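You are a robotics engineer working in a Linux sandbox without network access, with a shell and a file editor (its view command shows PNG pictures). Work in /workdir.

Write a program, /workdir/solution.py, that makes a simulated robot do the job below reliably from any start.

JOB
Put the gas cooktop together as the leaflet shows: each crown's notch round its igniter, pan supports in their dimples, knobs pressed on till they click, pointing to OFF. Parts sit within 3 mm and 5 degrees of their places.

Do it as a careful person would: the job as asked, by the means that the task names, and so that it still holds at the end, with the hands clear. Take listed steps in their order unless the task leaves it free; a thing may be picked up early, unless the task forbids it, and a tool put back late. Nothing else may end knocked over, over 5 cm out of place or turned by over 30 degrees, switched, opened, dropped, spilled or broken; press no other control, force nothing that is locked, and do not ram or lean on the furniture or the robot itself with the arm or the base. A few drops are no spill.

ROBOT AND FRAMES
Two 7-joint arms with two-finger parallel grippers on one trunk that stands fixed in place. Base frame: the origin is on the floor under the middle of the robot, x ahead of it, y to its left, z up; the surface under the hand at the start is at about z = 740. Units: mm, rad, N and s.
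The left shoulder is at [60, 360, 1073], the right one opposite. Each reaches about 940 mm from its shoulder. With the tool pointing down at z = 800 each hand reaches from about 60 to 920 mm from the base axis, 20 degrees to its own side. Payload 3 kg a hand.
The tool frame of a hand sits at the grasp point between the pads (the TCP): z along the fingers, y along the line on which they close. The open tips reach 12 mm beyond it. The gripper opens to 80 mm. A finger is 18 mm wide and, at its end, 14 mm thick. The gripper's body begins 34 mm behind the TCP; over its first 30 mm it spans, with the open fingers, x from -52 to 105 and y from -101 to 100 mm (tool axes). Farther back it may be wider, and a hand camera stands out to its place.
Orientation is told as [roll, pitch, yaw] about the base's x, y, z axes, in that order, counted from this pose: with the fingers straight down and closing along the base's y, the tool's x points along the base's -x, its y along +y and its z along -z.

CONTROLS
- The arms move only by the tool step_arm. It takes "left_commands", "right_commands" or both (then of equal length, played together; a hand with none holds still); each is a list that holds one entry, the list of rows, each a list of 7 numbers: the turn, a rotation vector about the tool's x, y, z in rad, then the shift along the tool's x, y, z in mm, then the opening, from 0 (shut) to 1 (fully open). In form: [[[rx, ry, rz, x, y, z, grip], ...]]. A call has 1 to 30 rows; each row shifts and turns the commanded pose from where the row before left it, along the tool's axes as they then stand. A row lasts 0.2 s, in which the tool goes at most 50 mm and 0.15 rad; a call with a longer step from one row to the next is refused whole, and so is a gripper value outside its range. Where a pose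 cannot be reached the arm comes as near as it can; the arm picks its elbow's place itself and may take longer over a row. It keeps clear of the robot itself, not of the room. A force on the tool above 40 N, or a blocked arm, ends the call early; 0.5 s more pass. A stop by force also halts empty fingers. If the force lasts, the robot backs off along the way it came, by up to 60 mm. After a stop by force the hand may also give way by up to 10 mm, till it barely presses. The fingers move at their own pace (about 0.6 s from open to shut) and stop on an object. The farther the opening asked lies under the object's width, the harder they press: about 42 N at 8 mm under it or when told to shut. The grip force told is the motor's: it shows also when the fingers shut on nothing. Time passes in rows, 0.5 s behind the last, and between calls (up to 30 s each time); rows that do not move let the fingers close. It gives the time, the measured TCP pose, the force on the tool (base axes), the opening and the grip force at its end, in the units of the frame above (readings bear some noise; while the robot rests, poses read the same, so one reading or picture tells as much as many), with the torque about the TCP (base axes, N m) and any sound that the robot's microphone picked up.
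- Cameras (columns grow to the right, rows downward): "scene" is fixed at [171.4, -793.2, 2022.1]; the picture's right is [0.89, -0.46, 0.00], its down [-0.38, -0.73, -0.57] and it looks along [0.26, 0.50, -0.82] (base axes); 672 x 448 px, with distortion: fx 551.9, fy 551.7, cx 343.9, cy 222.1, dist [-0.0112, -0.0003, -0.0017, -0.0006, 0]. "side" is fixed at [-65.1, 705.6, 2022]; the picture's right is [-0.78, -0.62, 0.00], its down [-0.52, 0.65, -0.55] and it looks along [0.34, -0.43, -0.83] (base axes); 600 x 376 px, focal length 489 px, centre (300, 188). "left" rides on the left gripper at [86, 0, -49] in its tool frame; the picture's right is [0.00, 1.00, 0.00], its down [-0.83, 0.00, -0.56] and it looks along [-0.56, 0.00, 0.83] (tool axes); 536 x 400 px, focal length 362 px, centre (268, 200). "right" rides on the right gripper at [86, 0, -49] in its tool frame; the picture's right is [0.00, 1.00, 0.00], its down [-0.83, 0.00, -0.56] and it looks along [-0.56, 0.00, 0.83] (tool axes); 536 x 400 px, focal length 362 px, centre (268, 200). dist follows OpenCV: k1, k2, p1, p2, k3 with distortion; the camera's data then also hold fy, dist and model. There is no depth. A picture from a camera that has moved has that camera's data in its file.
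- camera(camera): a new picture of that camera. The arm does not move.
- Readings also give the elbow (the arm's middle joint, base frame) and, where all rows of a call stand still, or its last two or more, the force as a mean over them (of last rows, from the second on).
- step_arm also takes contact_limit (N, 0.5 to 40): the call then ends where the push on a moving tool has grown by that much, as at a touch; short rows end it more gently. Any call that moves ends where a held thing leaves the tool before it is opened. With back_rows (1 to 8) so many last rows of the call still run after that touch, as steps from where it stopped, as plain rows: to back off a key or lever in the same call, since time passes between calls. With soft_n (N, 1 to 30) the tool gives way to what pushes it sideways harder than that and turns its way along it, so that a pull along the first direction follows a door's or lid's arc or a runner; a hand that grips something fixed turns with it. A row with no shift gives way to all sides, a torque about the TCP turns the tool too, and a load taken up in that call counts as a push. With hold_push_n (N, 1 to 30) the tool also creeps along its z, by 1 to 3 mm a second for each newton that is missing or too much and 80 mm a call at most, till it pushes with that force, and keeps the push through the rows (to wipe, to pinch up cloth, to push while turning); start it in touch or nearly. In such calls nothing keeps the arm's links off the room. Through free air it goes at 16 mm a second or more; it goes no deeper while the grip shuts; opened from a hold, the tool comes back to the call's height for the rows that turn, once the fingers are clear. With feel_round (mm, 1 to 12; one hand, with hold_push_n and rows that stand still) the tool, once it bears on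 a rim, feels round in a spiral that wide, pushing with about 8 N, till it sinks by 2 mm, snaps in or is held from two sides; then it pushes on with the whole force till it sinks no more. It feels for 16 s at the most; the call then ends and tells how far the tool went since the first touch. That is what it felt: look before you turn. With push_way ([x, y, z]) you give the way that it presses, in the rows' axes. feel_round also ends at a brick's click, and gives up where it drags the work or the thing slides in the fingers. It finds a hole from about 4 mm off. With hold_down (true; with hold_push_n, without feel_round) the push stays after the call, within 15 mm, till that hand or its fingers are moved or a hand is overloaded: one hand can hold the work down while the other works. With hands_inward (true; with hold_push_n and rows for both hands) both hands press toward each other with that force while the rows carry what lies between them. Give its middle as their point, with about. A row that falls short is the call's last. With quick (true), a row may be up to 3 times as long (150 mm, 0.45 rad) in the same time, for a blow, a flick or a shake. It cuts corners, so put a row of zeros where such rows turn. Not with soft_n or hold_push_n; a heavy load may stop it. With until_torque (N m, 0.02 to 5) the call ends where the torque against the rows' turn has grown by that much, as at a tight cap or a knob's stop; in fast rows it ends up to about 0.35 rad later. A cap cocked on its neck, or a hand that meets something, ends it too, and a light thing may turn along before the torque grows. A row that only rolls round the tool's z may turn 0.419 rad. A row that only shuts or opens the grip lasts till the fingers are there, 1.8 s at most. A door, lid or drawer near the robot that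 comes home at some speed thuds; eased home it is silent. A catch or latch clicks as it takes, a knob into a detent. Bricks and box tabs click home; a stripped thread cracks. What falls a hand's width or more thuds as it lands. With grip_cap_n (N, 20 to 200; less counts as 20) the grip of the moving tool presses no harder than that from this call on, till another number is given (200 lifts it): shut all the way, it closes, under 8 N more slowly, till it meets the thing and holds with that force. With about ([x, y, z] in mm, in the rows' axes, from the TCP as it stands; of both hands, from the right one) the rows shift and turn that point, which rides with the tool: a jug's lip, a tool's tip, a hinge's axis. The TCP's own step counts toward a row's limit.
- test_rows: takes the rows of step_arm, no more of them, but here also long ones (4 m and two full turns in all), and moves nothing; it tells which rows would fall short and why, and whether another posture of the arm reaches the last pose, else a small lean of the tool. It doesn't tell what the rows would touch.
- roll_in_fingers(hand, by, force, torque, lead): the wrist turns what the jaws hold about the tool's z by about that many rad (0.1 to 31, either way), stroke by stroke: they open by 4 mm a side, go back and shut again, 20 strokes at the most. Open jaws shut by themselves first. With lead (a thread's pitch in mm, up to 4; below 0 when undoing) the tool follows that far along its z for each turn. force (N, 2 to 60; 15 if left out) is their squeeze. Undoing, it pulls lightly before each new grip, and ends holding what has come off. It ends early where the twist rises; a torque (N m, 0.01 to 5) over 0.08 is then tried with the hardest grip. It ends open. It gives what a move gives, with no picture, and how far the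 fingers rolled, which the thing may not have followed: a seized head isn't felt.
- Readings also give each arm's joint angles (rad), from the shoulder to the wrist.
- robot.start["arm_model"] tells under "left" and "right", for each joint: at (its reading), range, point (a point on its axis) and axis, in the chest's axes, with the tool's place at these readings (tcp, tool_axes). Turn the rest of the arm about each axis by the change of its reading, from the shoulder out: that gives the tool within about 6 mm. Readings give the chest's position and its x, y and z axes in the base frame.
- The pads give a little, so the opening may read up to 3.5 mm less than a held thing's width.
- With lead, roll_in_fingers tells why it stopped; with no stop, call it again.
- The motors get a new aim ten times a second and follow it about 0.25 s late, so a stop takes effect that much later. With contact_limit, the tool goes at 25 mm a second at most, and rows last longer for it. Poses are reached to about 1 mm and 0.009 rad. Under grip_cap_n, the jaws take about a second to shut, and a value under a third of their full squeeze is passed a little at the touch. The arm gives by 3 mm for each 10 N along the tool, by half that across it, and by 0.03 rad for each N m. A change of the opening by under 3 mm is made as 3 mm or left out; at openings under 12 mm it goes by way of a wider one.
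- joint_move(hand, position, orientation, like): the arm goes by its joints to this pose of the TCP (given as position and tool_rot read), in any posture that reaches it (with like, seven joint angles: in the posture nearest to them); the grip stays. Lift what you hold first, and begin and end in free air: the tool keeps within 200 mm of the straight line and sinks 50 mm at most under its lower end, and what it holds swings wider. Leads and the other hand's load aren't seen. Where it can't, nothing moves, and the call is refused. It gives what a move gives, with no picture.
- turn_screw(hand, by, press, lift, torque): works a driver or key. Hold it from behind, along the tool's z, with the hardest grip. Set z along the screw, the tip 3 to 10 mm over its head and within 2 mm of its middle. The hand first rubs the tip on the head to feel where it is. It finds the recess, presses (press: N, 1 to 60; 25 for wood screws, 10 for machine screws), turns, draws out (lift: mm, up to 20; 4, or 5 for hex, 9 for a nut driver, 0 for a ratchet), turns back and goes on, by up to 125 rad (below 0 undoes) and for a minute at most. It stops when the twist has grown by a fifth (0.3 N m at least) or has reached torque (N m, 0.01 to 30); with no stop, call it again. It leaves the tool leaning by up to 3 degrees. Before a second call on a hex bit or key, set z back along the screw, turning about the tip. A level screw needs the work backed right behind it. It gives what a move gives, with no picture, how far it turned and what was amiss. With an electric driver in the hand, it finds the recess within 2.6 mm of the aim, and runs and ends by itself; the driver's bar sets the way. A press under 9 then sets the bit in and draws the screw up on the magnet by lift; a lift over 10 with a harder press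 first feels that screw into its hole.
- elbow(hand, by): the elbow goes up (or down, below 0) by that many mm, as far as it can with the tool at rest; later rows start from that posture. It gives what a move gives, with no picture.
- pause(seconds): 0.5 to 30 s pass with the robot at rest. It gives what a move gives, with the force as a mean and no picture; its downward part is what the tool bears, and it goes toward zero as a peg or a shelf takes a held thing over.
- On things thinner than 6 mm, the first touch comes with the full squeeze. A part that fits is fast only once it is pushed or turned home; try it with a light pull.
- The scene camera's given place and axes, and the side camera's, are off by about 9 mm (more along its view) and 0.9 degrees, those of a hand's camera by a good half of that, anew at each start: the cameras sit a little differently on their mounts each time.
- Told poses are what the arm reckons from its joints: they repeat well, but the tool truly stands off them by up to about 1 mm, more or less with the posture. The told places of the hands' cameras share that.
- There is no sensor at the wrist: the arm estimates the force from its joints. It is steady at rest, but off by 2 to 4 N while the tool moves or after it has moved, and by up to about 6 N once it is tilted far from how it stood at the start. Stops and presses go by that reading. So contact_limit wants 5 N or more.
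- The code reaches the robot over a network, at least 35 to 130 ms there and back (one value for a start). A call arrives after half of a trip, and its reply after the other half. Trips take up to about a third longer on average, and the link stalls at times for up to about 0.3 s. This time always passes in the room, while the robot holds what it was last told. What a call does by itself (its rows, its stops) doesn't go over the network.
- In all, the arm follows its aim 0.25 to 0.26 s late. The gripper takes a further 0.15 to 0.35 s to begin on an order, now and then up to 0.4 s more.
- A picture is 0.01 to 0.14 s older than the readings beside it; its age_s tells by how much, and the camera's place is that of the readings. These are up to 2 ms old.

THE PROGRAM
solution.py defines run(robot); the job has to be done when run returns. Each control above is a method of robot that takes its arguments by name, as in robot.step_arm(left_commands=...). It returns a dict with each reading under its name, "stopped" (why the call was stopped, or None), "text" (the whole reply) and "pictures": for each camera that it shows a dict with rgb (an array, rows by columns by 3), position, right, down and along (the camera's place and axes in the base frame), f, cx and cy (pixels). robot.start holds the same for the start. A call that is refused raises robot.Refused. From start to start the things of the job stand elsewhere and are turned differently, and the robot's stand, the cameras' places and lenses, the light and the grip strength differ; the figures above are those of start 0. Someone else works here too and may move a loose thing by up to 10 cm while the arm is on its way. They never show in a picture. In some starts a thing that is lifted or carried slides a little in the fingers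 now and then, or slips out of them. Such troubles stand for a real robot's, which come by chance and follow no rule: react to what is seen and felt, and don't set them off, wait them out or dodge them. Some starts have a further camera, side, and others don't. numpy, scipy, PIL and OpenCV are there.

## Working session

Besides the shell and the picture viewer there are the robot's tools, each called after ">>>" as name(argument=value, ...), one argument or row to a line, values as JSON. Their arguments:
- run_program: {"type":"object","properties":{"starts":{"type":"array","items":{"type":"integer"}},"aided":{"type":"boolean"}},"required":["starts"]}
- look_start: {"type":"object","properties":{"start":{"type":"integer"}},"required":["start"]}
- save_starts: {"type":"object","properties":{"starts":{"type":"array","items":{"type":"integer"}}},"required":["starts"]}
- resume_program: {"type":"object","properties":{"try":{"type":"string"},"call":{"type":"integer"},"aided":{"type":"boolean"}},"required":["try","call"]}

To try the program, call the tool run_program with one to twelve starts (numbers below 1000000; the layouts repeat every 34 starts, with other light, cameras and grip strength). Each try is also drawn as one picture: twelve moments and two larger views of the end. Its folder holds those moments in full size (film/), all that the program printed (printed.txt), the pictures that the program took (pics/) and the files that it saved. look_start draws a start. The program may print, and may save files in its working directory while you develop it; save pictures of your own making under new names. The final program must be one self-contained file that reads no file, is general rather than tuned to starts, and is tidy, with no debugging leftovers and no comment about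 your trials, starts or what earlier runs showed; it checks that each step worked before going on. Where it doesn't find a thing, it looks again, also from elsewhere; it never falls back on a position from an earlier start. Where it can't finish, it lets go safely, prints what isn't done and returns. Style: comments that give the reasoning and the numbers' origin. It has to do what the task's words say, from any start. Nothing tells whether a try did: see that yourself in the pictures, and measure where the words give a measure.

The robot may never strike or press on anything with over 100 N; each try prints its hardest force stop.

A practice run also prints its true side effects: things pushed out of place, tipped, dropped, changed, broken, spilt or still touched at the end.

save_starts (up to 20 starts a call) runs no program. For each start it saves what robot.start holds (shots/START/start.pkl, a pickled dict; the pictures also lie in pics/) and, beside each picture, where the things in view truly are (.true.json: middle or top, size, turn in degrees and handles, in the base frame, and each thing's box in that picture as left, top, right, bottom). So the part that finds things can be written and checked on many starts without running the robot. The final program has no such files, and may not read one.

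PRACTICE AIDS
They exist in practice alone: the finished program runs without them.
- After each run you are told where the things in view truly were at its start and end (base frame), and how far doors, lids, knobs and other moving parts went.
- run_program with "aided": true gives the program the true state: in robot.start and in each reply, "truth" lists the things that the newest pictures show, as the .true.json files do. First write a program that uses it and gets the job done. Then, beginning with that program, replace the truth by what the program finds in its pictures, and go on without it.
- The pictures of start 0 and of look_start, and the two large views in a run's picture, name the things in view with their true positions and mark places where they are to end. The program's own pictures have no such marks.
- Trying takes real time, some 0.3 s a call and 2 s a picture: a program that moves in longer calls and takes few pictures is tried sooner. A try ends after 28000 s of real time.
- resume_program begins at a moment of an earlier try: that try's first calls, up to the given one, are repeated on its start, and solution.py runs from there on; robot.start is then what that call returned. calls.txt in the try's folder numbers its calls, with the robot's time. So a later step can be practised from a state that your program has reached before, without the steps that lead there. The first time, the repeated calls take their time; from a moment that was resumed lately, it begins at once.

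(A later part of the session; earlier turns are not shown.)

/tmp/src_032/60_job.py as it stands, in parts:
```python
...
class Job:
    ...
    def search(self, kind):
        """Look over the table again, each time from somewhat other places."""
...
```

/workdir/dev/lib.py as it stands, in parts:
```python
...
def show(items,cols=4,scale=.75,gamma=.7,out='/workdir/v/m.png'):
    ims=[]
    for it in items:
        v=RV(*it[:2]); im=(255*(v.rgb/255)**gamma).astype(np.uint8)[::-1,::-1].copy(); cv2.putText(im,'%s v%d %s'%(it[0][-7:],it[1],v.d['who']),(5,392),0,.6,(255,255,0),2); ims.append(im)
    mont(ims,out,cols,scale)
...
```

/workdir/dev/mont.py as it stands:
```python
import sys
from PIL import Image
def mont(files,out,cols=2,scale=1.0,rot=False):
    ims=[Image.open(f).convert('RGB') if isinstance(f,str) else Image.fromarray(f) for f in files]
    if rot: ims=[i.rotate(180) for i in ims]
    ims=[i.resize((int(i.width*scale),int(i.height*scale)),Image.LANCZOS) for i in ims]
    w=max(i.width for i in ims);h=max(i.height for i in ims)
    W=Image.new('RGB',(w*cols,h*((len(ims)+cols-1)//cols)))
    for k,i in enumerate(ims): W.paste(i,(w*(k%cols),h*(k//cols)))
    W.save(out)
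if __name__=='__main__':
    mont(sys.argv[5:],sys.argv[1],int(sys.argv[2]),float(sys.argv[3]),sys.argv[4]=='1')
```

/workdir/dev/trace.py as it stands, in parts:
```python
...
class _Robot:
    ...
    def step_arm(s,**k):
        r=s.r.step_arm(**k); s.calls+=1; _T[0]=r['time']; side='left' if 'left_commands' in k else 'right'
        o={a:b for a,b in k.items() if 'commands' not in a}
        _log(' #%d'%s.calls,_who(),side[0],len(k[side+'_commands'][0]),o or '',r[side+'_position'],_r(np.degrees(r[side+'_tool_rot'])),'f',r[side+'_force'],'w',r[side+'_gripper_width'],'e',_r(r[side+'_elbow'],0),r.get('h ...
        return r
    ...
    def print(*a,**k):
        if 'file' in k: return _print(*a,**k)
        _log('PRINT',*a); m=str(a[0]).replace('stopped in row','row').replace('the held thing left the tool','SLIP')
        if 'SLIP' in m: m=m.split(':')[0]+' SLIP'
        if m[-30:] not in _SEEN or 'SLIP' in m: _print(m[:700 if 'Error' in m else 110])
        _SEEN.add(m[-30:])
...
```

View /workdir/runs/032_start215/film.png

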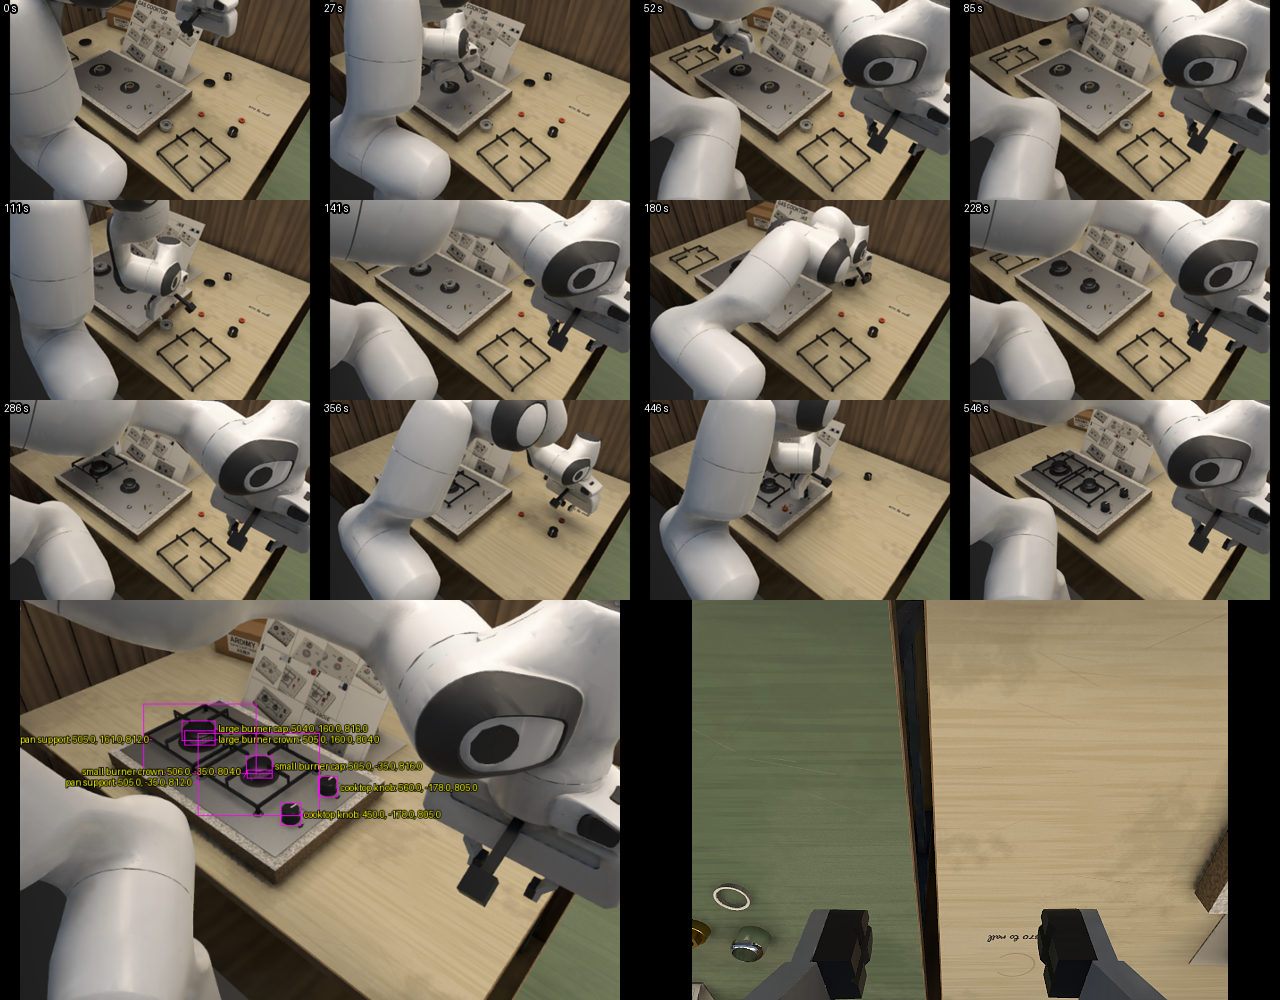

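>>> run_program(
  starts=[216,217,218,219,220,221,222,223,224,225,226,227],
)

```text
start 216: the program ran to its end; ended at 438 s after 281 calls; force stops 0; side effects: none; picture: runs/033_start216/film.png
truly, at the start (base frame, mm): large burner crown middle [759.0, 323.0, 751.0], turned 1.0 degrees; large burner cap middle [637.0, 376.0, 746.0], turned -31.0 degrees; pan support middle [467.0, 337.0, 762.0], turned -98.0 degrees; spindle seal middle [900.0, -362.0, 744.0], turned -110.0 degrees; small burner crown middle [684.0, -342.0, 751.0], turned -132.0 degrees; small burner cap middle [564.0, -579.0, 746.0], turned -162.0 degrees; pan support middle [488.0, -433.0, 762.0], turned 176.0 degrees; spindle seal middle [787.0, -483.0, 744.0], turned 103.0 degrees; cooktop knob middle [668.0, -543.0, 753.0], turned 38.0 degrees; cooktop knob middle [775.0, -419.0, 753.0], turned -15.0 degrees
truly, at the end (base frame, mm): large burner crown middle [556.0, 110.0, 804.0], turned -89.0 degrees; large burner cap middle [555.0, 110.0, 816.0], turned -51.0 degrees; pan support middle [555.0, 110.0, 812.0], turned 0.0 degrees; spindle seal middle [499.0, -228.0, 794.0], turned -91.0 degrees; small burner crown middle [555.0, -85.0, 804.0], turned -89.0 degrees; small burner cap middle [554.0, -85.0, 816.0], turned -82.0 degrees; pan support middle [556.0, -85.0, 812.0], turned -180.0 degrees; spindle seal middle [610.0, -228.0, 794.0], turned -137.0 degrees; cooktop knob middle [500.0, -228.0, 805.0], turned -91.0 degrees; cooktop knob middle [610.0, -228.0, 805.0], turned -90.0 degrees
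The cooktop is put together.
time 438 real 350 cpu 33 calls 281 pics 65

start 217: the program ran to its end; ended at 456 s after 300 calls; force stops 1, the hardest at 74 N; side effects: none; picture: runs/033_start217/film.png
truly, at the start (base frame, mm): large burner crown middle [367.0, 451.0, 751.0], turned 44.0 degrees; large burner cap middle [586.0, 582.0, 746.0], turned -12.0 degrees; pan support middle [428.0, 617.0, 762.0], turned -89.0 degrees; spindle seal middle [716.0, -258.0, 744.0], turned 16.0 degrees; small burner crown middle [686.0, -417.0, 751.0], turned -126.0 degrees; small burner cap middle [546.0, -361.0, 746.0], turned 14.0 degrees; pan support middle [301.0, -273.0, 762.0], turned -113.0 degrees; spindle seal middle [531.0, -250.0, 744.0], turned 64.0 degrees; cooktop knob middle [596.0, -142.0, 753.0], turned 164.0 degrees; cooktop knob middle [496.0, -192.0, 753.0], turned -72.0 degrees; leaflet middle [721.0, 141.0, 873.0], turned -97.0 degrees; burner carton middle [905.0, 570.0, 790.0], turned -81.0 degrees
truly, at the end (base frame, mm): large burner crown middle [406.0, 260.0, 804.0], turned -90.0 degrees; large burner cap middle [406.0, 260.0, 816.0], turned -53.0 degrees; pan support middle [406.0, 260.0, 812.0], turned -90.0 degrees; spindle seal middle [460.0, -78.0, 794.0], turned 96.0 degrees; small burner crown middle [406.0, 66.0, 804.0], turned -91.0 degrees; small burner cap middle [405.0, 65.0, 816.0], turned 74.0 degrees; pan support middle [404.0, 65.0, 812.0], turned 0.0 degrees; spindle seal middle [350.0, -78.0, 794.0], turned 164.0 degrees; cooktop knob middle [350.0, -78.0, 805.0], turned -89.0 degrees; cooktop knob middle [460.0, -78.0, 805.0], turned -89.0 degrees
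pan support over the small burner: the pan support has been moved
The cooktop is put together.
time 456 real 375 cpu 33 calls 300 pics 71

start 218: the program ran to its end; ended at 455 s after 281 calls; force stops 0; side effects: none; picture: runs/033_start218/film.png
truly, at the start (base frame, mm): large burner crown middle [732.0, 377.0, 751.0], turned 48.0 degrees; large burner cap middle [732.0, 622.0, 746.0], turned -176.0 degrees; pan support middle [525.0, 443.0, 762.0], turned -81.0 degrees; spindle seal middle [768.0, -368.0, 744.0], turned -44.0 degrees; small burner crown middle [659.0, -232.0, 751.0], turned -172.0 degrees; small burner cap middle [749.0, -437.0, 746.0], turned -10.0 degrees; pan support middle [467.0, -326.0, 762.0], turned -90.0 degrees; spindle seal middle [723.0, -280.0, 744.0], turned 169.0 degrees; cooktop knob middle [884.0, -235.0, 753.0], turned 162.0 degrees; cooktop knob middle [648.0, -382.0, 753.0], turned -161.0 degrees; leaflet middle [860.0, 25.0, 873.0], turned -92.0 degrees
truly, at the end (base frame, mm): large burner crown middle [556.0, 210.0, 804.0], turned -89.0 degrees; large burner cap middle [555.0, 209.0, 816.0], turned 145.0 degrees; pan support middle [556.0, 211.0, 812.0], turned -90.0 degrees; small burner crown middle [556.0, 15.0, 804.0], turned -90.0 degrees; small burner cap middle [555.0, 15.0, 816.0], turned -10.0 degrees; pan support middle [555.0, 14.0, 812.0], turned 0.0 degrees; spindle seal middle [500.0, -128.0, 794.0], turned 169.0 degrees; cooktop knob middle [500.0, -128.0, 805.0], turned -90.0 degrees; cooktop knob middle [610.0, -128.0, 805.0], turned -91.0 degrees
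The cooktop is put together.
time 455 real 390 cpu 45 calls 281 pics 66

start 219: the program ran to its end; ended at 394 s after 275 calls; force stops 0; side effects: none; picture: runs/033_start219/film.png
truly, at the start (base frame, mm): large burner crown middle [647.0, 508.0, 751.0], turned 85.0 degrees; large burner cap middle [498.0, 569.0, 746.0], turned -113.0 degrees; pan support middle [312.0, 560.0, 762.0], turned -174.0 degrees; spindle seal middle [781.0, -119.0, 744.0], turned 35.0 degrees; small burner crown middle [602.0, -456.0, 751.0], turned -159.0 degrees; small burner cap middle [464.0, -406.0, 746.0], turned 93.0 degrees; pan support middle [311.0, -259.0, 762.0], turned -102.0 degrees; spindle seal middle [550.0, -224.0, 744.0], turned 121.0 degrees; cooktop knob middle [525.0, -319.0, 753.0], turned 120.0 degrees; cooktop knob middle [640.0, -113.0, 753.0], turned 7.0 degrees; leaflet middle [768.0, 176.0, 873.0], turned -77.0 degrees
truly, at the end (base frame, mm): large burner crown middle [405.0, 260.0, 804.0], turned -91.0 degrees; large burner cap middle [405.0, 261.0, 816.0], turned -153.0 degrees; pan support middle [403.0, 259.0, 812.0], turned 90.0 degrees; spindle seal middle [350.0, -78.0, 794.0], turned 35.0 degrees; small burner crown middle [405.0, 65.0, 804.0], turned -90.0 degrees; small burner cap middle [405.0, 65.0, 816.0], turned 153.0 degrees; pan support middle [406.0, 65.0, 812.0], turned 0.0 degrees; spindle seal middle [460.0, -78.0, 794.0], turned 142.0 degrees; cooktop knob middle [460.0, -78.0, 805.0], turned -90.0 degrees; cooktop knob middle [350.0, -78.0, 805.0], turned -91.0 degrees
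The cooktop is put together.
time 394 real 342 cpu 32 calls 275 pics 66

start 220: the program ran to its end; ended at 431 s after 292 calls; force stops 0; side effects: none; picture: runs/033_start220/film.png
truly, at the start (base frame, mm): large burner crown middle [636.0, 282.0, 751.0], turned 25.0 degrees; large burner cap middle [743.0, 238.0, 746.0], turned -98.0 degrees; pan support middle [423.0, 279.0, 762.0], turned 180.0 degrees; spindle seal middle [856.0, -476.0, 744.0], turned -158.0 degrees; small burner crown middle [645.0, -396.0, 751.0], turned -34.0 degrees; small burner cap middle [624.0, -521.0, 746.0], turned 123.0 degrees; pan support middle [445.0, -536.0, 762.0], turned 106.0 degrees; spindle seal middle [721.0, -597.0, 744.0], turned 20.0 degrees; cooktop knob middle [845.0, -561.0, 753.0], turned -54.0 degrees; cooktop knob middle [359.0, -378.0, 753.0], turned -130.0 degrees; leaflet middle [828.0, -51.0, 873.0], turned -90.0 degrees
truly, at the end (base frame, mm): large burner crown middle [506.0, 60.0, 804.0], turned -89.0 degrees; large burner cap middle [505.0, 61.0, 816.0], turned -38.0 degrees; pan support middle [505.0, 61.0, 812.0], turned 180.0 degrees; spindle seal middle [451.0, -278.0, 794.0], turned -78.0 degrees; small burner crown middle [506.0, -135.0, 804.0], turned -90.0 degrees; small burner cap middle [505.0, -134.0, 816.0], turned 163.0 degrees; pan support middle [505.0, -134.0, 812.0], turned -180.0 degrees; spindle seal middle [560.0, -277.0, 794.0], turned -20.0 degrees; cooktop knob middle [450.0, -278.0, 805.0], turned -91.0 degrees; cooktop knob middle [560.0, -278.0, 805.0], turned -88.0 degrees
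The cooktop is put together.
time 431 real 368 cpu 38 calls 292 pics 69

start 221: the program ran to its end; ended at 466 s after 304 calls; force stops 0; side effects: none; picture: runs/033_start221/film.png
truly, at the start (base frame, mm): large burner crown middle [595.0, 483.0, 751.0], turned 88.0 degrees; large burner cap middle [484.0, 503.0, 746.0], turned -145.0 degrees; pan support middle [311.0, 516.0, 762.0], turned -98.0 degrees; spindle seal middle [525.0, -257.0, 744.0], turned -139.0 degrees; small burner crown middle [336.0, -174.0, 751.0], turned 89.0 degrees; small burner cap middle [615.0, -421.0, 746.0], turned -48.0 degrees; pan support middle [337.0, -359.0, 762.0], turned 37.0 degrees; spindle seal middle [631.0, -266.0, 744.0], turned 17.0 degrees; cooktop knob middle [882.0, -225.0, 753.0], turned 9.0 degrees; cooktop knob middle [647.0, -345.0, 753.0], turned 90.0 degrees; leaflet middle [769.0, 133.0, 873.0], turned -108.0 degrees
truly, at the end (base frame, mm): large burner crown middle [406.0, 260.0, 804.0], turned -90.0 degrees; large burner cap middle [405.0, 260.0, 816.0], turned 175.0 degrees; pan support middle [405.0, 260.0, 812.0], turned -180.0 degrees; spindle seal middle [460.0, -78.0, 794.0], turned -99.0 degrees; small burner crown middle [406.0, 66.0, 804.0], turned -90.0 degrees; small burner cap middle [405.0, 65.0, 816.0], turned -10.0 degrees; pan support middle [406.0, 66.0, 812.0], turned 0.0 degrees; spindle seal middle [350.0, -78.0, 794.0], turned 97.0 degrees; cooktop knob middle [350.0, -78.0, 805.0], turned -91.0 degrees; cooktop knob middle [460.0, -78.0, 805.0], turned -90.0 degrees
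near knob SLIP
The cooktop is put together.
time 466 real 387 cpu 44 calls 304 pics 72

start 222: the program ran to its end; ended at 393 s after 272 calls; force stops 0; side effects: none; picture: runs/033_start222/film.png
truly, at the start (base frame, mm): large burner crown middle [750.0, 282.0, 751.0], turned -47.0 degrees; large burner cap middle [634.0, 427.0, 746.0], turned 103.0 degrees; pan support middle [409.0, 409.0, 762.0], turned -166.0 degrees; spindle seal middle [613.0, -353.0, 744.0], turned 79.0 degrees; small burner crown middle [614.0, -474.0, 751.0], turned -45.0 degrees; small burner cap middle [797.0, -331.0, 746.0], turned 160.0 degrees; pan support middle [406.0, -476.0, 762.0], turned 177.0 degrees; spindle seal middle [579.0, -552.0, 744.0], turned 165.0 degrees; cooktop knob middle [756.0, -432.0, 753.0], turned 162.0 degrees; cooktop knob middle [877.0, -422.0, 753.0], turned -170.0 degrees; leaflet middle [854.0, -34.0, 873.0], turned -94.0 degrees
truly, at the end (base frame, mm): large burner crown middle [506.0, 110.0, 804.0], turned -90.0 degrees; large burner cap middle [505.0, 110.0, 816.0], turned 63.0 degrees; pan support middle [505.0, 110.0, 812.0], turned -180.0 degrees; spindle seal middle [450.0, -228.0, 794.0], turned 59.0 degrees; small burner crown middle [505.0, -84.0, 804.0], turned -90.0 degrees; small burner cap middle [505.0, -85.0, 816.0], turned 140.0 degrees; pan support middle [506.0, -85.0, 812.0], turned 180.0 degrees; spindle seal middle [560.0, -228.0, 794.0], turned -95.0 degrees; cooktop knob middle [560.0, -228.0, 805.0], turned -90.0 degrees; cooktop knob middle [450.0, -228.0, 805.0], turned -90.0 degrees
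The cooktop is put together.
time 393 real 351 cpu 34 calls 272 pics 65

start 223: the program ran to its end; ended at 440 s after 274 calls; force stops 0; side effects: none; picture: runs/033_start223/film.png
truly, at the start (base frame, mm): large burner crown middle [569.0, 240.0, 751.0], turned 117.0 degrees; large burner cap middle [755.0, 304.0, 746.0], turned -100.0 degrees; pan support middle [470.0, 425.0, 762.0], turned 178.0 degrees; spindle seal middle [767.0, -297.0, 744.0], turned -25.0 degrees; small burner crown middle [822.0, -546.0, 751.0], turned -123.0 degrees; small burner cap middle [704.0, -470.0, 746.0], turned -110.0 degrees; pan support middle [399.0, -457.0, 762.0], turned 90.0 degrees; spindle seal middle [610.0, -637.0, 744.0], turned -56.0 degrees; cooktop knob middle [570.0, -505.0, 753.0], turned -150.0 degrees; cooktop knob middle [861.0, -325.0, 753.0], turned 145.0 degrees; leaflet middle [856.0, -1.0, 873.0], turned -96.0 degrees
truly, at the end (base frame, mm): large burner crown middle [505.0, 60.0, 804.0], turned -90.0 degrees; large burner cap middle [505.0, 60.0, 816.0], turned -140.0 degrees; pan support middle [505.0, 61.0, 812.0], turned 180.0 degrees; spindle seal middle [450.0, -277.0, 794.0], turned 15.0 degrees; small burner crown middle [506.0, -135.0, 804.0], turned -90.0 degrees; small burner cap middle [505.0, -135.0, 816.0], turned -69.0 degrees; pan support middle [506.0, -134.0, 812.0], turned 90.0 degrees; spindle seal middle [561.0, -278.0, 794.0], turned 65.0 degrees; cooktop knob middle [560.0, -278.0, 805.0], turned -89.0 degrees; cooktop knob middle [450.0, -278.0, 805.0], turned -90.0 degrees
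The cooktop is put together.
time 440 real 346 cpu 35 calls 274 pics 66

start 224: the program ran to its end; ended at 405 s after 265 calls; force stops 0; side effects: none; picture: runs/033_start224/film.png
truly, at the start (base frame, mm): large burner crown middle [513.0, 654.0, 751.0], turned 13.0 degrees; large burner cap middle [652.0, 642.0, 746.0], turned -169.0 degrees; pan support middle [321.0, 740.0, 762.0], turned 33.0 degrees; spindle seal middle [586.0, -73.0, 744.0], turned 179.0 degrees; small burner crown middle [768.0, 27.0, 751.0], turned 41.0 degrees; small burner cap middle [662.0, 26.0, 746.0], turned -117.0 degrees; pan support middle [362.0, -103.0, 762.0], turned 164.0 degrees; spindle seal middle [748.0, -79.0, 744.0], turned 111.0 degrees; cooktop knob middle [546.0, -256.0, 753.0], turned 98.0 degrees; cooktop knob middle [687.0, -81.0, 753.0], turned -80.0 degrees; leaflet middle [773.0, 309.0, 873.0], turned -87.0 degrees
truly, at the end (base frame, mm): large burner crown middle [405.0, 460.0, 804.0], turned -90.0 degrees; large burner cap middle [404.0, 460.0, 816.0], turned -169.0 degrees; pan support middle [405.0, 460.0, 812.0], turned 0.0 degrees; spindle seal middle [460.0, 122.0, 794.0], turned 159.0 degrees; small burner crown middle [406.0, 265.0, 804.0], turned -90.0 degrees; small burner cap middle [404.0, 265.0, 816.0], turned -137.0 degrees; pan support middle [405.0, 265.0, 812.0], turned -90.0 degrees; cooktop knob middle [350.0, 122.0, 805.0], turned -90.0 degrees; cooktop knob middle [460.0, 122.0, 805.0], turned -90.0 degrees; bearing ring middle [580.0, -635.0, 744.0], turned -90.0 degrees; bearing ring middle [560.0, -725.0, 744.0], turned -90.0 degrees; chrome base ring middle [550.0, -815.0, 745.0], turned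 -90.0 degrees
The cooktop is put together.
time 405 real 354 cpu 31 calls 265 pics 67

start 225: the program ran to its end; ended at 442 s after 281 calls; force stops 0; side effects: none; picture: runs/033_start225/film.png
truly, at the start (base frame, mm): large burner crown middle [588.0, 450.0, 751.0], turned -77.0 degrees; large burner cap middle [722.0, 496.0, 746.0], turned -108.0 degrees; pan support middle [379.0, 485.0, 762.0], turned -13.0 degrees; spindle seal middle [886.0, -200.0, 744.0], turned -47.0 degrees; small burner crown middle [597.0, -397.0, 751.0], turned 91.0 degrees; small burner cap middle [648.0, -311.0, 746.0], turned -133.0 degrees; pan support middle [416.0, -355.0, 762.0], turned 94.0 degrees; spindle seal middle [736.0, -368.0, 744.0], turned -9.0 degrees; cooktop knob middle [649.0, -135.0, 753.0], turned -51.0 degrees; cooktop knob middle [810.0, -247.0, 753.0], turned 145.0 degrees; leaflet middle [824.0, 99.0, 873.0], turned -92.0 degrees
truly, at the end (base frame, mm): large burner crown middle [455.0, 210.0, 804.0], turned -90.0 degrees; large burner cap middle [456.0, 210.0, 816.0], turned -148.0 degrees; pan support middle [455.0, 211.0, 812.0], turned 0.0 degrees; spindle seal middle [400.0, -128.0, 794.0], turned -66.0 degrees; small burner crown middle [456.0, 15.0, 804.0], turned -90.0 degrees; small burner cap middle [455.0, 15.0, 816.0], turned -93.0 degrees; pan support middle [455.0, 15.0, 812.0], turned -179.0 degrees; spindle seal middle [510.0, -127.0, 794.0], turned 71.0 degrees; cooktop knob middle [400.0, -128.0, 805.0], turned -89.0 degrees; cooktop knob middle [510.0, -128.0, 805.0], turned -90.0 degrees
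The cooktop is put together.
time 442 real 368 cpu 42 calls 281 pics 67

start 226: the program ran to its end; ended at 616 s after 396 calls; force stops 0; side effects: none; picture: runs/033_start226/film.png
truly, at the start (base frame, mm): large burner crown middle [596.0, 229.0, 751.0], turned -130.0 degrees; large burner cap middle [721.0, 308.0, 746.0], turned 153.0 degrees; pan support middle [420.0, 302.0, 762.0], turned -96.0 degrees; spindle seal middle [823.0, -382.0, 744.0], turned -177.0 degrees; small burner crown middle [707.0, -302.0, 751.0], turned -171.0 degrees; small burner cap middle [806.0, -505.0, 746.0], turned -176.0 degrees; pan support middle [433.0, -442.0, 762.0], turned -92.0 degrees; spindle seal middle [905.0, -408.0, 744.0], turned -153.0 degrees; cooktop knob middle [752.0, -368.0, 753.0], turned 97.0 degrees; cooktop knob middle [616.0, -543.0, 753.0], turned -133.0 degrees; leaflet middle [863.0, -24.0, 873.0], turned -97.0 degrees
truly, at the end (base frame, mm): large burner crown middle [506.0, 60.0, 804.0], turned -90.0 degrees; large burner cap middle [506.0, 61.0, 816.0], turned 113.0 degrees; pan support middle [505.0, 61.0, 812.0], turned 0.0 degrees; spindle seal middle [560.0, -277.0, 794.0], turned 138.0 degrees; small burner crown middle [506.0, -135.0, 804.0], turned -90.0 degrees; small burner cap middle [506.0, -135.0, 816.0], turned -138.0 degrees; pan support middle [506.0, -134.0, 812.0], turned -90.0 degrees; spindle seal middle [450.0, -277.0, 794.0], turned -93.0 degrees; cooktop knob middle [560.0, -278.0, 805.0], turned -90.0 degrees; cooktop knob middle [450.0, -278.0, 805.0], turned -89.0 degrees
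far seal: the spindle seal doesn't sit right
The cooktop is put together.
time 616 real 494 cpu 48 calls 396 pics 93

start 227: the program ran to its end; ended at 609 s after 384 calls; force stops 0; side effects: none; picture: runs/033_start227/film.png
truly, at the start (base frame, mm): large burner crown middle [619.0, 271.0, 751.0], turned -95.0 degrees; large burner cap middle [573.0, 429.0, 746.0], turned -135.0 degrees; pan support middle [402.0, 359.0, 762.0], turned 87.0 degrees; spindle seal middle [664.0, -289.0, 744.0], turned 94.0 degrees; small burner crown middle [686.0, -361.0, 751.0], turned 161.0 degrees; small burner cap middle [700.0, -444.0, 746.0], turned -87.0 degrees; pan support middle [401.0, -432.0, 762.0], turned -160.0 degrees; spindle seal middle [776.0, -398.0, 744.0], turned 15.0 degrees; cooktop knob middle [833.0, -322.0, 753.0], turned 143.0 degrees; cooktop knob middle [787.0, -474.0, 753.0], turned -86.0 degrees; leaflet middle [758.0, -16.0, 873.0], turned -101.0 degrees
truly, at the end (base frame, mm): large burner crown middle [455.0, 110.0, 804.0], turned -87.0 degrees; large burner cap middle [454.0, 111.0, 816.0], turned -175.0 degrees; pan support middle [456.0, 110.0, 812.0], turned 90.0 degrees; spindle seal middle [400.0, -228.0, 794.0], turned 92.0 degrees; small burner crown middle [456.0, -85.0, 804.0], turned -90.0 degrees; small burner cap middle [455.0, -85.0, 816.0], turned -49.0 degrees; pan support middle [455.0, -84.0, 812.0], turned -90.0 degrees; spindle seal middle [510.0, -228.0, 794.0], turned 115.0 degrees; cooktop knob middle [400.0, -228.0, 805.0], turned -90.0 degrees; cooktop knob middle [510.0, -228.0, 805.0], turned -94.0 degrees
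small cap SLIP
far seal SLIP
The cooktop is put together.
time 609 real 513 cpu 60 calls 384 pics 83
```

```bash
cd /workdir; cat dev/ev.sh dev/tq.sh; grep -n -i "force" runs/033_start217/trace.txt | cut -c1-330 | head; echo; bash dev/ev.sh 033_start217 200
```

```text
#!/bin/bash
grep -n -E "INJECT|ROUND|SEATED|PRINT|SLID" /workdir/runs/$1*/trace.txt | sed 's/, /,/g; s/\.0\b//g; s/  */ /g; s/pan support over the/sup/; s/the commanded pose.*//' | awk '{k=$0; sub(/^[0-9]*: *[0-9]*/,"",k); if(k!=p)print; p=k}' | cut -c1-${2:-210}
#!/bin/bash
# usage: tq.sh run first last
sed -n "$2,$3p" /workdir/runs/$1*/trace.txt | cut -c1-200 | sed 's/stopped in row \([0-9]*\) (.* hand): the force on the tool changed.*/TOUCH\1/; s/stopped in row \([0-9]*\) (.* hand): the held thing left.*/LEFT\1/; s/contact_limit/cl/; s/, /,/g; s/-0\.0\b/0/g; s/\.0\b//g; s/  */ /g'
72:  102  #72 put_home l 12 {'contact_limit': 6} [404.6, 259.3, 813.4] [0.2, -0.3, -50.4] f [2.1, -1.3, 0.9] w 68.8 e [173.0, 346.0, 1379.0]  stopped in row 11 (left hand): the force on the tool changed by as much as was asked; the commanded pose now lies on the row's lin
103:  134  #93 put_home r 12 {'contact_limit': 6} [404.7, 65.5, 813.5] [-0.3, -0.5, 48.5] f [0.6, 0.1, 0.5] w 50.5 e [266.0, -263.0, 1307.0]  stopped in row 12 (right hand): the force on the tool changed by as much as was asked; the commanded pose now lies on the row's li
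127:  162  #111 put_home l 9 {'contact_limit': 6} [404.8, 259.7, 826.5] [0.2, -0.2, -20.1] f [1.7, 0.7, -0.9] w 70.4 e [155.0, 342.0, 1385.0]  stopped in row 8 (left hand): the force on the tool changed by as much as was asked; the commanded pose now lies on the row's line
157:  192  #132 put_home r 10 {'contact_limit': 6} [404.8, 64.5, 826.1] [-0.1, -0.5, 60.2] f [-0.4, 0.5, 1.9] w 52.4 e [258.0, -266.0, 1315.0]  stopped in row 9 (right hand): the force on the tool changed by as much as was asked; the commanded pose now lies on the row's lin
182:  221  #151 put_home l 10 {'contact_limit': 6} [443.5, 260.4, 836.8] [-0.1, -0.3, 0.1] f [1.0, -0.4, -3.0] w 4.7 e [166.0, 343.0, 1381.0]  stopped in row 10 (left hand): the force on the tool changed by as much as was asked; the commanded pose now lies on the row's lin
195:  238  #162 close_on r 17 {'contact_limit': 8} [337.5, -287.8, 796.6] [-0.2, -0.1, -23.5] f [-0.2, 0.2, 1.0] w 21.1 e [117.0, -232.0, 1368.0]  stopped in row 15 (right hand): the force on the tool passed its limit at 74 N (the readings are from after the stop); the command
236:  281  #196 put_home l 10 {'contact_limit': 6} [365.1, 65.5, 837.3] [0.3, 0.7, -0.3] f [0.6, -0.8, -4.1] w 4.7 e [157.0, 281.0, 1375.0]  stopped in row 9 (left hand): the force on the tool changed by as much as was asked; the commanded pose now lies on the row's line
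266:  312  #217 put_home r 16 {'contact_limit': 6} [460.7, -78.2, 824.0] [0.4, 0.6, 90.2] f [-1.9, 0.5, 1.1] w 22.3 e [225.0, -294.0, 1347.0]  stopped in row 7 (right hand): the force on the tool changed by as much as was asked; the commanded pose now lies on the row's lin
268:  320  #219 put_home r 10 {'contact_limit': 14} [460.1, -78.7, 804.5] [-0.1, 0.5, 89.9] f [-1.8, -1.3, 3.5] w 22.6 e [238.0, -289.0, 1338.0]  stopped in row 7 (right hand): the force on the tool changed by as much as was asked; the commanded pose now lies on the row's lin
297:  347  #238 put_home r 16 {'contact_limit': 6} [350.2, -78.5, 825.5] [-0.1, -0.4, 59.7] f [0.1, 0.9, 0.7] w 20.8 e [165.0, -290.0, 1374.0]  stopped in row 6 (right hand): the force on the tool changed by as much as was asked; the commanded pose now lies on the row's lin

78: 105 SEATED large crown []
109: 137 SEATED small crown []
133: 165 SEATED large cap []
163: 195 SEATED small cap []
188: 224 SEATED sup large burner []
212: 253 ROUND pan support [301,-272,779] [([292.3,-372,779],0,0.95)] []
213: 253 PRINT sup small burner: the pan support has been moved
242: 284 SEATED sup small burner []
274: 323 SEATED far seal []
305: 360 SEATED near seal []
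332: 400 SEATED far knob []
361: 442 SEATED near knob []
380: 456 PRINT The cooktop is put together.
```

```bash
cd /workdir && bash dev/tq.sh 033_start217 186 232; cat dev/lib.py | sed -n 1,200p | grep -n "def "
```

```text
 224 fit plate_in m0.99 n97 d [-0.5,0.3,0] rpy[0,0,0] -> [404.1,65.6,790] -0.1
 224 fit seen_home m0.95 n754 d [0.9,0.2,-0.3] rpy[0,0,0.1] -> [405.2,260.8,789.7] 0.1
 224 SEATED pan support over the large burner []
 228 #156 take l 12 [339.6,624.9,1061.2] [-0.1,-0.3,0.1] f [-0.6,0.3,0] w 20.8 e [-28,343,1387] 
 231 #158 take r 13 [337.4,-287.1,856.7] [0.1,0.1,-23.2] f [-1.5,0.7,2] w 68.5 e [1,-213,1359] 
 233 #159 take r 2 [337.4,-287.1,856.7] [0.1,0.1,-23.2] f [-1.5,0.6,1.9] w 21.1 e [1,-213,1359] 
 233 LOOK v040 watch
 233 fit refit m0.91 n765 d [-0.7,0,0] rpy[0,0,0.1] -> [301.2,-272.1,740] 66.7
 234 #161 close_on r 3 [337.1,-288.1,856.6] [-0.1,-0.1,-23.5] f [-0.3,-0.3,2.3] w 21.1 e [0,-212,1358] 
 238 #162 close_on r 17 {'cl': 8} [337.5,-287.8,796.6] [-0.2,-0.1,-23.5] f [-0.2,0.2,1] w 21.1 e [117,-232,1368] stopped in row 15 (right hand): the force on the tool pas
 238 LOOK v041 close_on
 238 fit refit m0.14 n591 d [-0.9,-2.2,0] rpy[0,0,-0.9] -> [300.3,-274.4,740] 65.7
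 240 #164 close_on r 4 [336.8,-287.7,856.5] [-0.1,-0.1,-23.5] f [-1.6,-0.4,0.1] w 21.1 e [3,-219,1362] 
 241 #165 ELBOW r 0 [337.4,-287.9,856.2] [-0.1,-0.1,-23.5] f [1.1,0.1,1.3] w 21.1 e [23,-262,1382] by 75 [-0.5,-0.4,1,3,0.8,0.5,0.1] 
 242 #167 take r 3 [337.4,-287.8,856.3] [-0.1,-0.1,-23.5] f [1,0.2,1.3] w 21.1 e [23,-261,1382] 
 243 #168 take r 2 [337.4,-287.8,856.3] [-0.1,-0.1,-23.5] f [1,0.3,1.3] w 21.1 e [23,-261,1382] 
 243 LOOK v042 watch
 243 fit refit m0.09 n775 d [0.4,-9.2,0] rpy[0,0,-1.4] -> [301.7,-281.4,740] 65.3
 244 #170 ELBOW r 0 [337.4,-287.8,856.3] [-0.1,-0.1,-23.5] f [0.9,0.3,1.3] w 21.1 e [23,-261,1382] by 52 [-0.5,-0.4,1,3,0.8,0.5,0.1] 
 247 #172 views_round r 10 [261.5,-339.8,1031.4] [0.1,14.3,20.2] f [0,-0.3,0.7] w 21.1 e [-156,-217,1272] 
 249 #173 views_round r 2 [261.6,-339.7,1031.5] [0.1,14.4,20.2] f [0,-0.2,0.7] w 80 e [-156,-217,1272] 
 249 LOOK v043 views_round
 250 #175 ELBOW r 0 [262.7,-339.8,1030.9] [0.1,14.4,20.2] f [1.7,0.1,2.4] w 80 e [-161,-358,1313] by 85 [0,-1,0.1,2.9,0,1.4,-0.3] 
 252 #177 views_round r 5 [288.6,-222.9,1018.2] [0,26.3,19.7] f [-0.3,2.7,-0.4] w 80 e [-44,-347,1382] 
 253 #178 views_round r 2 [288.3,-223.1,1018.3] [0,26.2,19.7] f [-0.6,2.2,-0.7] w 80 e [-44,-347,1382] 
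 253 LOOK v044 views_round
 253 ROUND pan support [301,-272,779] [([292.3,-372,779],0,0.95)] []
 253 PRINT pan support over the small burner: the pan support has been moved
 257 #181 take r 11 [341.5,-600.3,1060.4] [0,-0.2,0.1] f [-0.9,1.2,1.9] w 80 e [-50,-351,1380] 
 263 #183 take l 26 [308.5,-336.1,855.8] [-0.2,0,-114.7] f [0.2,-1.1,0.2] w 20.8 e [219,108,1207] 
 264 #184 take l 2 [308.5,-336.1,855.8] [-0.2,0,-114.7] f [0.3,-1.2,0.3] w 20.8 e [219,108,1207] 
 264 LOOK v045 watch
 264 fit refit m0.82 n993 d [-0.8,-0.6,0] rpy[0,0,-0.1] -> [291.5,-372.6,740] 65.1
 266 #186 close_on l 3 [307.9,-337.3,855.8] [-0.2,0,-114.7] f [1,-0.1,-0.9] w 20.8 e [218,107,1206] 
 269 #187 close_on l 16 {'cl': 8} [308.3,-337.2,786.4] [0.3,-0.1,-115.1] f [1.4,0.1,0.7] w 20.8 e [222,93,1170] 
 269 LOOK v046 close_on
 269 fit refit m0.71 n423 d [0.2,0.4,0] rpy[0,0,0] -> [291.8,-372.2,740] 65.1
 271 #189 clasp l 2 [308.2,-337.2,786.4] [0.3,0,-115] f [1.3,0.5,0.5] w 4.7 e [222,93,1170] 
 271 TOOK pan support over the small burner left c6.5 [307.9,-337.3,786.5] [-114.9,0,0] direct
 276 #191 line_up l 23 [366.4,65,858.1] [0,0,-0.3] f [2.3,0.7,-3.8] w 4.7 e [140,291,1382] 
 276 LOOK v047 line_up
 276 fit check_hold m0.59 n353 d [0.9,0.3,-0.3] rpy[0,-0.7,-0.1] -> [406,65.1,811.4] 179.6
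 276 hold [-39.6,0.4,46.7] part [406,65.1,811.4] rpy[0,0.6,179.6] []
 276 fit plate_in m1.00 n123 d [-0.1,0.3,0.1] rpy[0,0,0] -> [404.5,65.7,790.1] -0.1
 278 #193 line_up l 3 [365.3,65.5,852.6] [-0.1,0.8,0.1] f [1.2,0,-4.4] w 4.7 e [144,289,1380] 
 278 LOOK v048 line_up
 278 fit check_hold m0.60 n352 d [0.3,0.1,0] rpy[0,-0.2,0] -> [404.5,65.9,805.4] -179.9
9:def load(run,pat='v*'): return [pickle.load(open(f,'rb')) for f in sorted(glob.glob(f'/workdir/runs/{run}/{pat}.pkl'))]
10:def mkview(v,mount=np.zeros(6)): return View(v['pic'],v['p'],v.get('w',80.),mount)
11:def survey_raw(s): return load(os.path.basename(sorted(glob.glob(f'/workdir/runs/0[01]*_start{s+34}'))[0]),'s[0-3]*')
12:def overlay(view,shape,pose,z=3,crop=True,gamma=.7,im=None,pad=25):
21:def survey(s):
25:def truth_pose(t):
27:def RV(run,n):
30:def show(items,cols=4,scale=.75,gamma=.7,out='/workdir/v/m.png'):
36:def scene_of(run,v):
44:def rounds(pat):
54:def truths(v,kind): return [t for t in v.d['truth'] or [] if KIND.get(t['name']) is kind]
```

```bash
cd /workdir && python - <<'E'
import sys; sys.path.insert(0,'dev')
from lib import *
show([('033_start217',40),('033_start217',41),('033_start217',42),('033_start217',43)],cols=2,scale=1)
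E
sed -n 158,166p runs/033_start217/calls.txt | cut -c1-900; sed -n 195p runs/033_start217/trace.txt
```

```text
158 231.3 s step_arm
159 232.9 s step_arm
160 233.0 s camera
161 234.4 s step_arm
162 237.8 s step_arm
163 237.9 s camera
164 239.6 s step_arm
165 240.8 s elbow
166 240.9 s test_rows
  238  #162 close_on r 17 {'contact_limit': 8} [337.5, -287.8, 796.6] [-0.2, -0.1, -23.5] f [-0.2, 0.2, 1.0] w 21.1 e [117.0, -232.0, 1368.0]  stopped in row 15 (right hand): the force on the tool passed its limit at 74 N (the readings are from after the stop); the command
```

View /workdir/v/m.png

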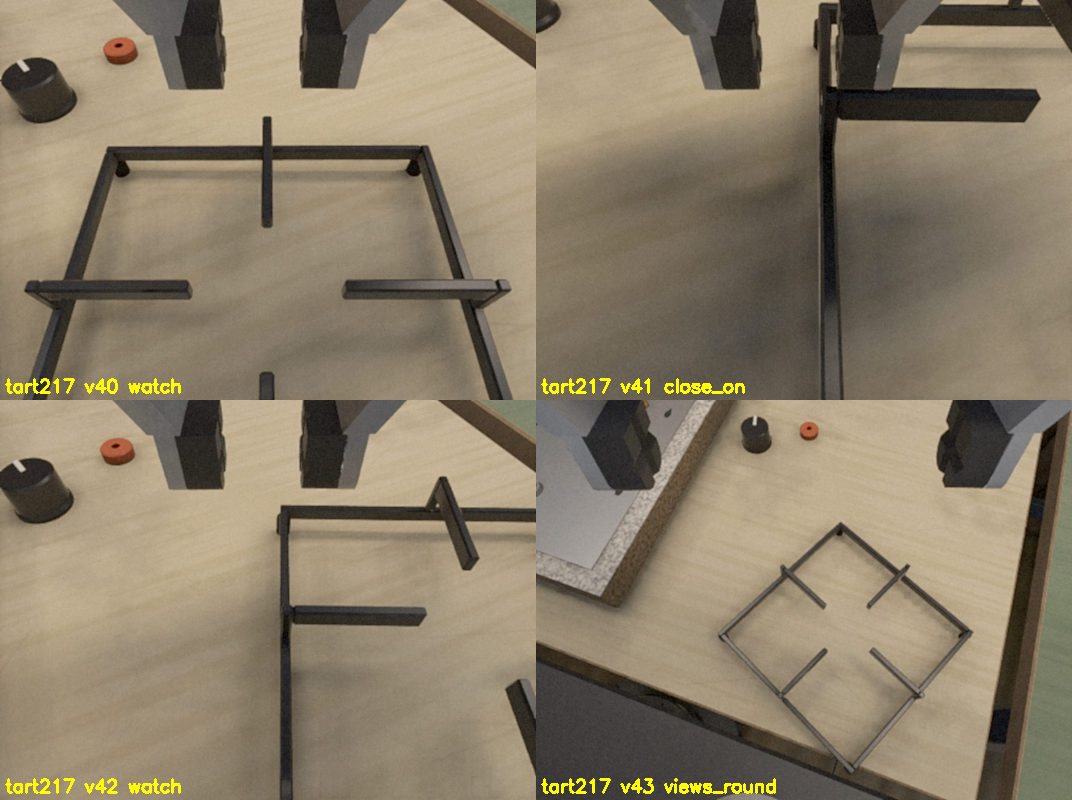

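```bash
cd /workdir && cat > solution.py <<'E'
import numpy as np
def run(robot):
    g=21.1/80
    def step(rows,**k):
        r=robot.step_arm(right_commands=[rows],**k); return r
    z0=robot.start['right_position'][2]
    for pace,extra in [(5,0),(5,1),(5,2),(5,3),(5,4),(2.5,0),(2.5,1),(2.5,2),(2.5,.5),(2.5,1.5),(3.5,0),(3.5,1),(3.5,2)]:
        n=int(np.ceil(70/pace))
        r=step([[0,0,0,0,0,70/n,g]]*n,contact_limit=8)
        print(pace,extra,r['right_position'],r['right_elbow'],r['right_force'],(r['stopped'] or '')[:95])
        up=z0+extra-r['right_position'][2]
        r=step([[0,0,0,0,0,-up/2,g]]*2+[[0,0,0,0,0,0,g]]*2)
E
```

```text
(no output)
```

>>> resume_program(
  try="033_start217",
  call=161,
)

```text
start 217: the program ran to its end; ended at 306 s after 26 calls; force stops 13, the hardest at 137 N; side effects: none; picture: runs/034_start217/film.png
truly, at the start (base frame, mm): large burner crown middle [367.0, 451.0, 751.0], turned 44.0 degrees; large burner cap middle [586.0, 582.0, 746.0], turned -12.0 degrees; pan support middle [428.0, 617.0, 762.0], turned -89.0 degrees; spindle seal middle [716.0, -258.0, 744.0], turned 16.0 degrees; small burner crown middle [686.0, -417.0, 751.0], turned -126.0 degrees; small burner cap middle [546.0, -361.0, 746.0], turned 14.0 degrees; pan support middle [301.0, -273.0, 762.0], turned -113.0 degrees; spindle seal middle [531.0, -250.0, 744.0], turned 64.0 degrees; cooktop knob middle [596.0, -142.0, 753.0], turned 164.0 degrees; cooktop knob middle [496.0, -192.0, 753.0], turned -72.0 degrees; leaflet middle [721.0, 141.0, 873.0], turned -97.0 degrees; burner carton middle [905.0, 570.0, 790.0], turned -81.0 degrees
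truly, at the end (base frame, mm): large burner crown middle [406.0, 260.0, 804.0], turned -90.0 degrees; large burner cap middle [406.0, 260.0, 816.0], turned -53.0 degrees; pan support middle [406.0, 260.0, 812.0], turned -90.0 degrees; spindle seal middle [716.0, -258.0, 744.0], turned 16.0 degrees; small burner crown middle [406.0, 66.0, 804.0], turned -91.0 degrees; small burner cap middle [405.0, 65.0, 816.0], turned 74.0 degrees; pan support middle [292.0, -373.0, 762.0], turned -115.0 degrees; spindle seal middle [531.0, -250.0, 744.0], turned 64.0 degrees; cooktop knob middle [596.0, -142.0, 753.0], turned 164.0 degrees; cooktop knob middle [496.0, -192.0, 753.0], turned -72.0 degrees
5 0 [336.8, -288.7, 796.6] [116.1, -229.0, 1367.1] [-1.9, 0.3, 6.5] stopped in row 14 (right hand): the force on the tool passed its limit at 101 N (the readings a
5 1 [337.3, -288.2, 796.6] [121.2, -236.8, 1369.0] [0.7, 1.8, 1.4] stopped in row 14 (right hand): the force on the tool passed its limit at 88 N (the readings ar
5 2 [336.1, -289.0, 796.4] [123.0, -242.1, 1371.0] [0.7, 0.7, 3.9] stopped in row 14 (right hand): the force on the tool passed its limit at 98 N (the readings ar
5 3 [336.4, -289.1, 796.5] [129.8, -254.1, 1374.1] [-3.1, -0.6, 11.2] stopped in row 14 (right hand): the force on the tool changed by as much as was asked; the comm
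5 4 [337.2, -288.3, 796.6] [136.9, -269.2, 1376.9] [0.7, 0.0, 2.7] stopped in row 14 (right hand): the force on the tool passed its limit at 52 N (the readings ar
2.5 0 [337.5, -288.1, 796.8] [143.9, -286.0, 1380.0] [-1.2, 0.8, 1.1] stopped in row 27 (right hand): the force on the tool passed its limit at 48 N (the readings ar
2.5 1 [338.2, -288.7, 796.7] [144.9, -287.0, 1379.9] [-0.7, -0.4, 0.3] stopped in row 26 (right hand): the force on the tool passed its limit at 43 N (the readings ar
2.5 2 [338.0, -288.2, 796.8] [144.9, -287.0, 1379.9] [-1.5, 1.2, 2.5] stopped in row 26 (right hand): the force on the tool passed its limit at 58 N (the readings ar
2.5 0.5 [337.5, -288.0, 797.2] [48.0, -141.1, 1315.1] [0.8, 0.8, 2.5] stopped in row 2 (right hand): the force on the tool passed its limit at 137 N (the readings ar
2.5 1.5 [336.6, -287.8, 797.7] [47.0, -141.0, 1315.0] [-1.1, 1.2, 2.0] stopped in row 2 (right hand): the force on the tool changed by as much as was asked; the comma
3.5 0 [336.7, -287.6, 796.4] [57.0, -150.9, 1323.9] [-0.7, 0.8, 0.4] stopped in row 19 (right hand): the force on the tool passed its limit at 52 N (the readings ar
3.5 1 [336.7, -287.1, 796.4] [67.1, -162.2, 1332.9] [-1.0, -0.1, 2.1] stopped in row 19 (right hand): the force on the tool passed its limit at 51 N (the readings ar
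3.5 2 [336.2, -286.7, 796.4] [80.1, -178.1, 1344.2] [-2.0, -0.7, 3.2] stopped in row 19 (right hand): the force on the tool passed its limit at 40 N (the readings ar
```

```bash
cd /workdir; cat > solution.py <<'E'
import numpy as np, re
def run(robot):
    g=21.1/80
    S={'r':robot.start}
    def step(rows,**k):
        S['r']=r=robot.step_arm(right_commands=[rows],**k); return r
    def short(r):
        s=r['stopped'] or ''
        m=re.search(r'at (\d+) N',s); return m.group(1) if m else ('-' if s else 'x')
    def trial(paces):
        for pace in paces:
            out=[]
            for extra in (0,.7,1.4,2.1,2.8,3.5):
                n=int(np.ceil(14/pace))
                r=step([[0,0,0,0,0,pace,g]]*n,contact_limit=8)
                out.append(short(r)); z=r['right_position'][2]
                r=step([[0,0,0,0,0,-(7+extra)/2,g]]*2+[[0,0,0,0,0,0,g]]*2)
                if r['stopped']: out.append('UP'+short(r))
            print(pace,*out,'z',z,r['right_position'],r['right_elbow'])
    step([[0,0,0,0,0,5,g]]*10)
    trial((5,2.5,1.5,1.0))
    from scipy.spatial.transform import Rotation
    def goto(p):
        r=S['r']; R=Rotation.from_euler('xyz',r['right_tool_rot']).as_matrix()@np.diag([-1.,1,-1])
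        d=R.T@(np.array(p)-r['right_position']); n=int(np.linalg.norm(d)/30)+1
        step([[0,0,0,*(d/n),g]]*n+[[0,0,0,0,0,0,g]]*2)
    goto((420,-400,850))
    for x,y in((480,-480),(620,-470),(820,-400)):
        goto((x,y,850)); goto((x,y,760)); trial((5,2.5,1.5)); goto((x,y,850))
E
```

```text
(no output)
```

>>> resume_program(
  try="033_start217",
  call=161,
)

```text
start 217: the program ran to its end; ended at 502 s after 167 calls; force stops 17, the hardest at 145 N; side effects: none; picture: runs/035_start217/film.png
truly, at the start (base frame, mm): large burner crown middle [367.0, 451.0, 751.0], turned 44.0 degrees; large burner cap middle [586.0, 582.0, 746.0], turned -12.0 degrees; pan support middle [428.0, 617.0, 762.0], turned -89.0 degrees; spindle seal middle [716.0, -258.0, 744.0], turned 16.0 degrees; small burner crown middle [686.0, -417.0, 751.0], turned -126.0 degrees; small burner cap middle [546.0, -361.0, 746.0], turned 14.0 degrees; pan support middle [301.0, -273.0, 762.0], turned -113.0 degrees; spindle seal middle [531.0, -250.0, 744.0], turned 64.0 degrees; cooktop knob middle [596.0, -142.0, 753.0], turned 164.0 degrees; cooktop knob middle [496.0, -192.0, 753.0], turned -72.0 degrees; leaflet middle [721.0, 141.0, 873.0], turned -97.0 degrees; burner carton middle [905.0, 570.0, 790.0], turned -81.0 degrees
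truly, at the end (base frame, mm): large burner crown middle [406.0, 260.0, 804.0], turned -90.0 degrees; large burner cap middle [406.0, 260.0, 816.0], turned -53.0 degrees; pan support middle [406.0, 260.0, 812.0], turned -90.0 degrees; spindle seal middle [716.0, -258.0, 744.0], turned 16.0 degrees; small burner crown middle [406.0, 66.0, 804.0], turned -91.0 degrees; small burner cap middle [405.0, 65.0, 816.0], turned 74.0 degrees; pan support middle [292.0, -372.0, 762.0], turned -115.0 degrees; spindle seal middle [531.0, -250.0, 744.0], turned 64.0 degrees; cooktop knob middle [596.0, -142.0, 753.0], turned 164.0 degrees; cooktop knob middle [496.0, -192.0, 753.0], turned -72.0 degrees
5 - 145 122 112 107 79 z 796.7 [336.2, -288.1, 806.8] [110.1, -254.1, 1377.9]
2.5 106 106 - 46 - - z 796.5 [335.2, -287.3, 806.7] [103.0, -242.0, 1374.9]
1.5 92 - - 40 - 40 z 796.7 [334.6, -287.7, 806.8] [101.9, -241.0, 1373.9]
1.0 90 96 103 UP51 - 45 - z 796.4 [333.3, -287.9, 806.4] [101.0, -239.0, 1374.0]
5 - - - - - 40 z 753.0 [480.3, -479.8, 763.3] [274.8, -235.9, 1286.1]
2.5 - - - - - - z 753.2 [480.2, -479.5, 763.2] [274.1, -230.0, 1281.9]
1.5 - - - - - - z 753.2 [480.3, -479.8, 763.4] [273.9, -224.0, 1278.9]
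5 - - - - - - z 753.1 [620.2, -469.4, 763.5] [318.1, -220.2, 1217.0]
2.5 - - - - - - z 753.4 [620.0, -469.3, 763.4] [318.0, -217.2, 1213.8]
1.5 - - - - - - z 753.3 [620.1, -469.3, 763.4] [317.0, -214.0, 1211.1]
5 - - - - - - z 753.7 [820.5, -399.2, 764.1] [375.9, -281.0, 1093.1]
2.5 - - - - - - z 753.8 [820.4, -399.7, 763.4] [376.1, -279.8, 1090.0]
1.5 - - - - - - z 753.5 [820.5, -399.5, 763.4] [376.1, -279.0, 1089.1]
```

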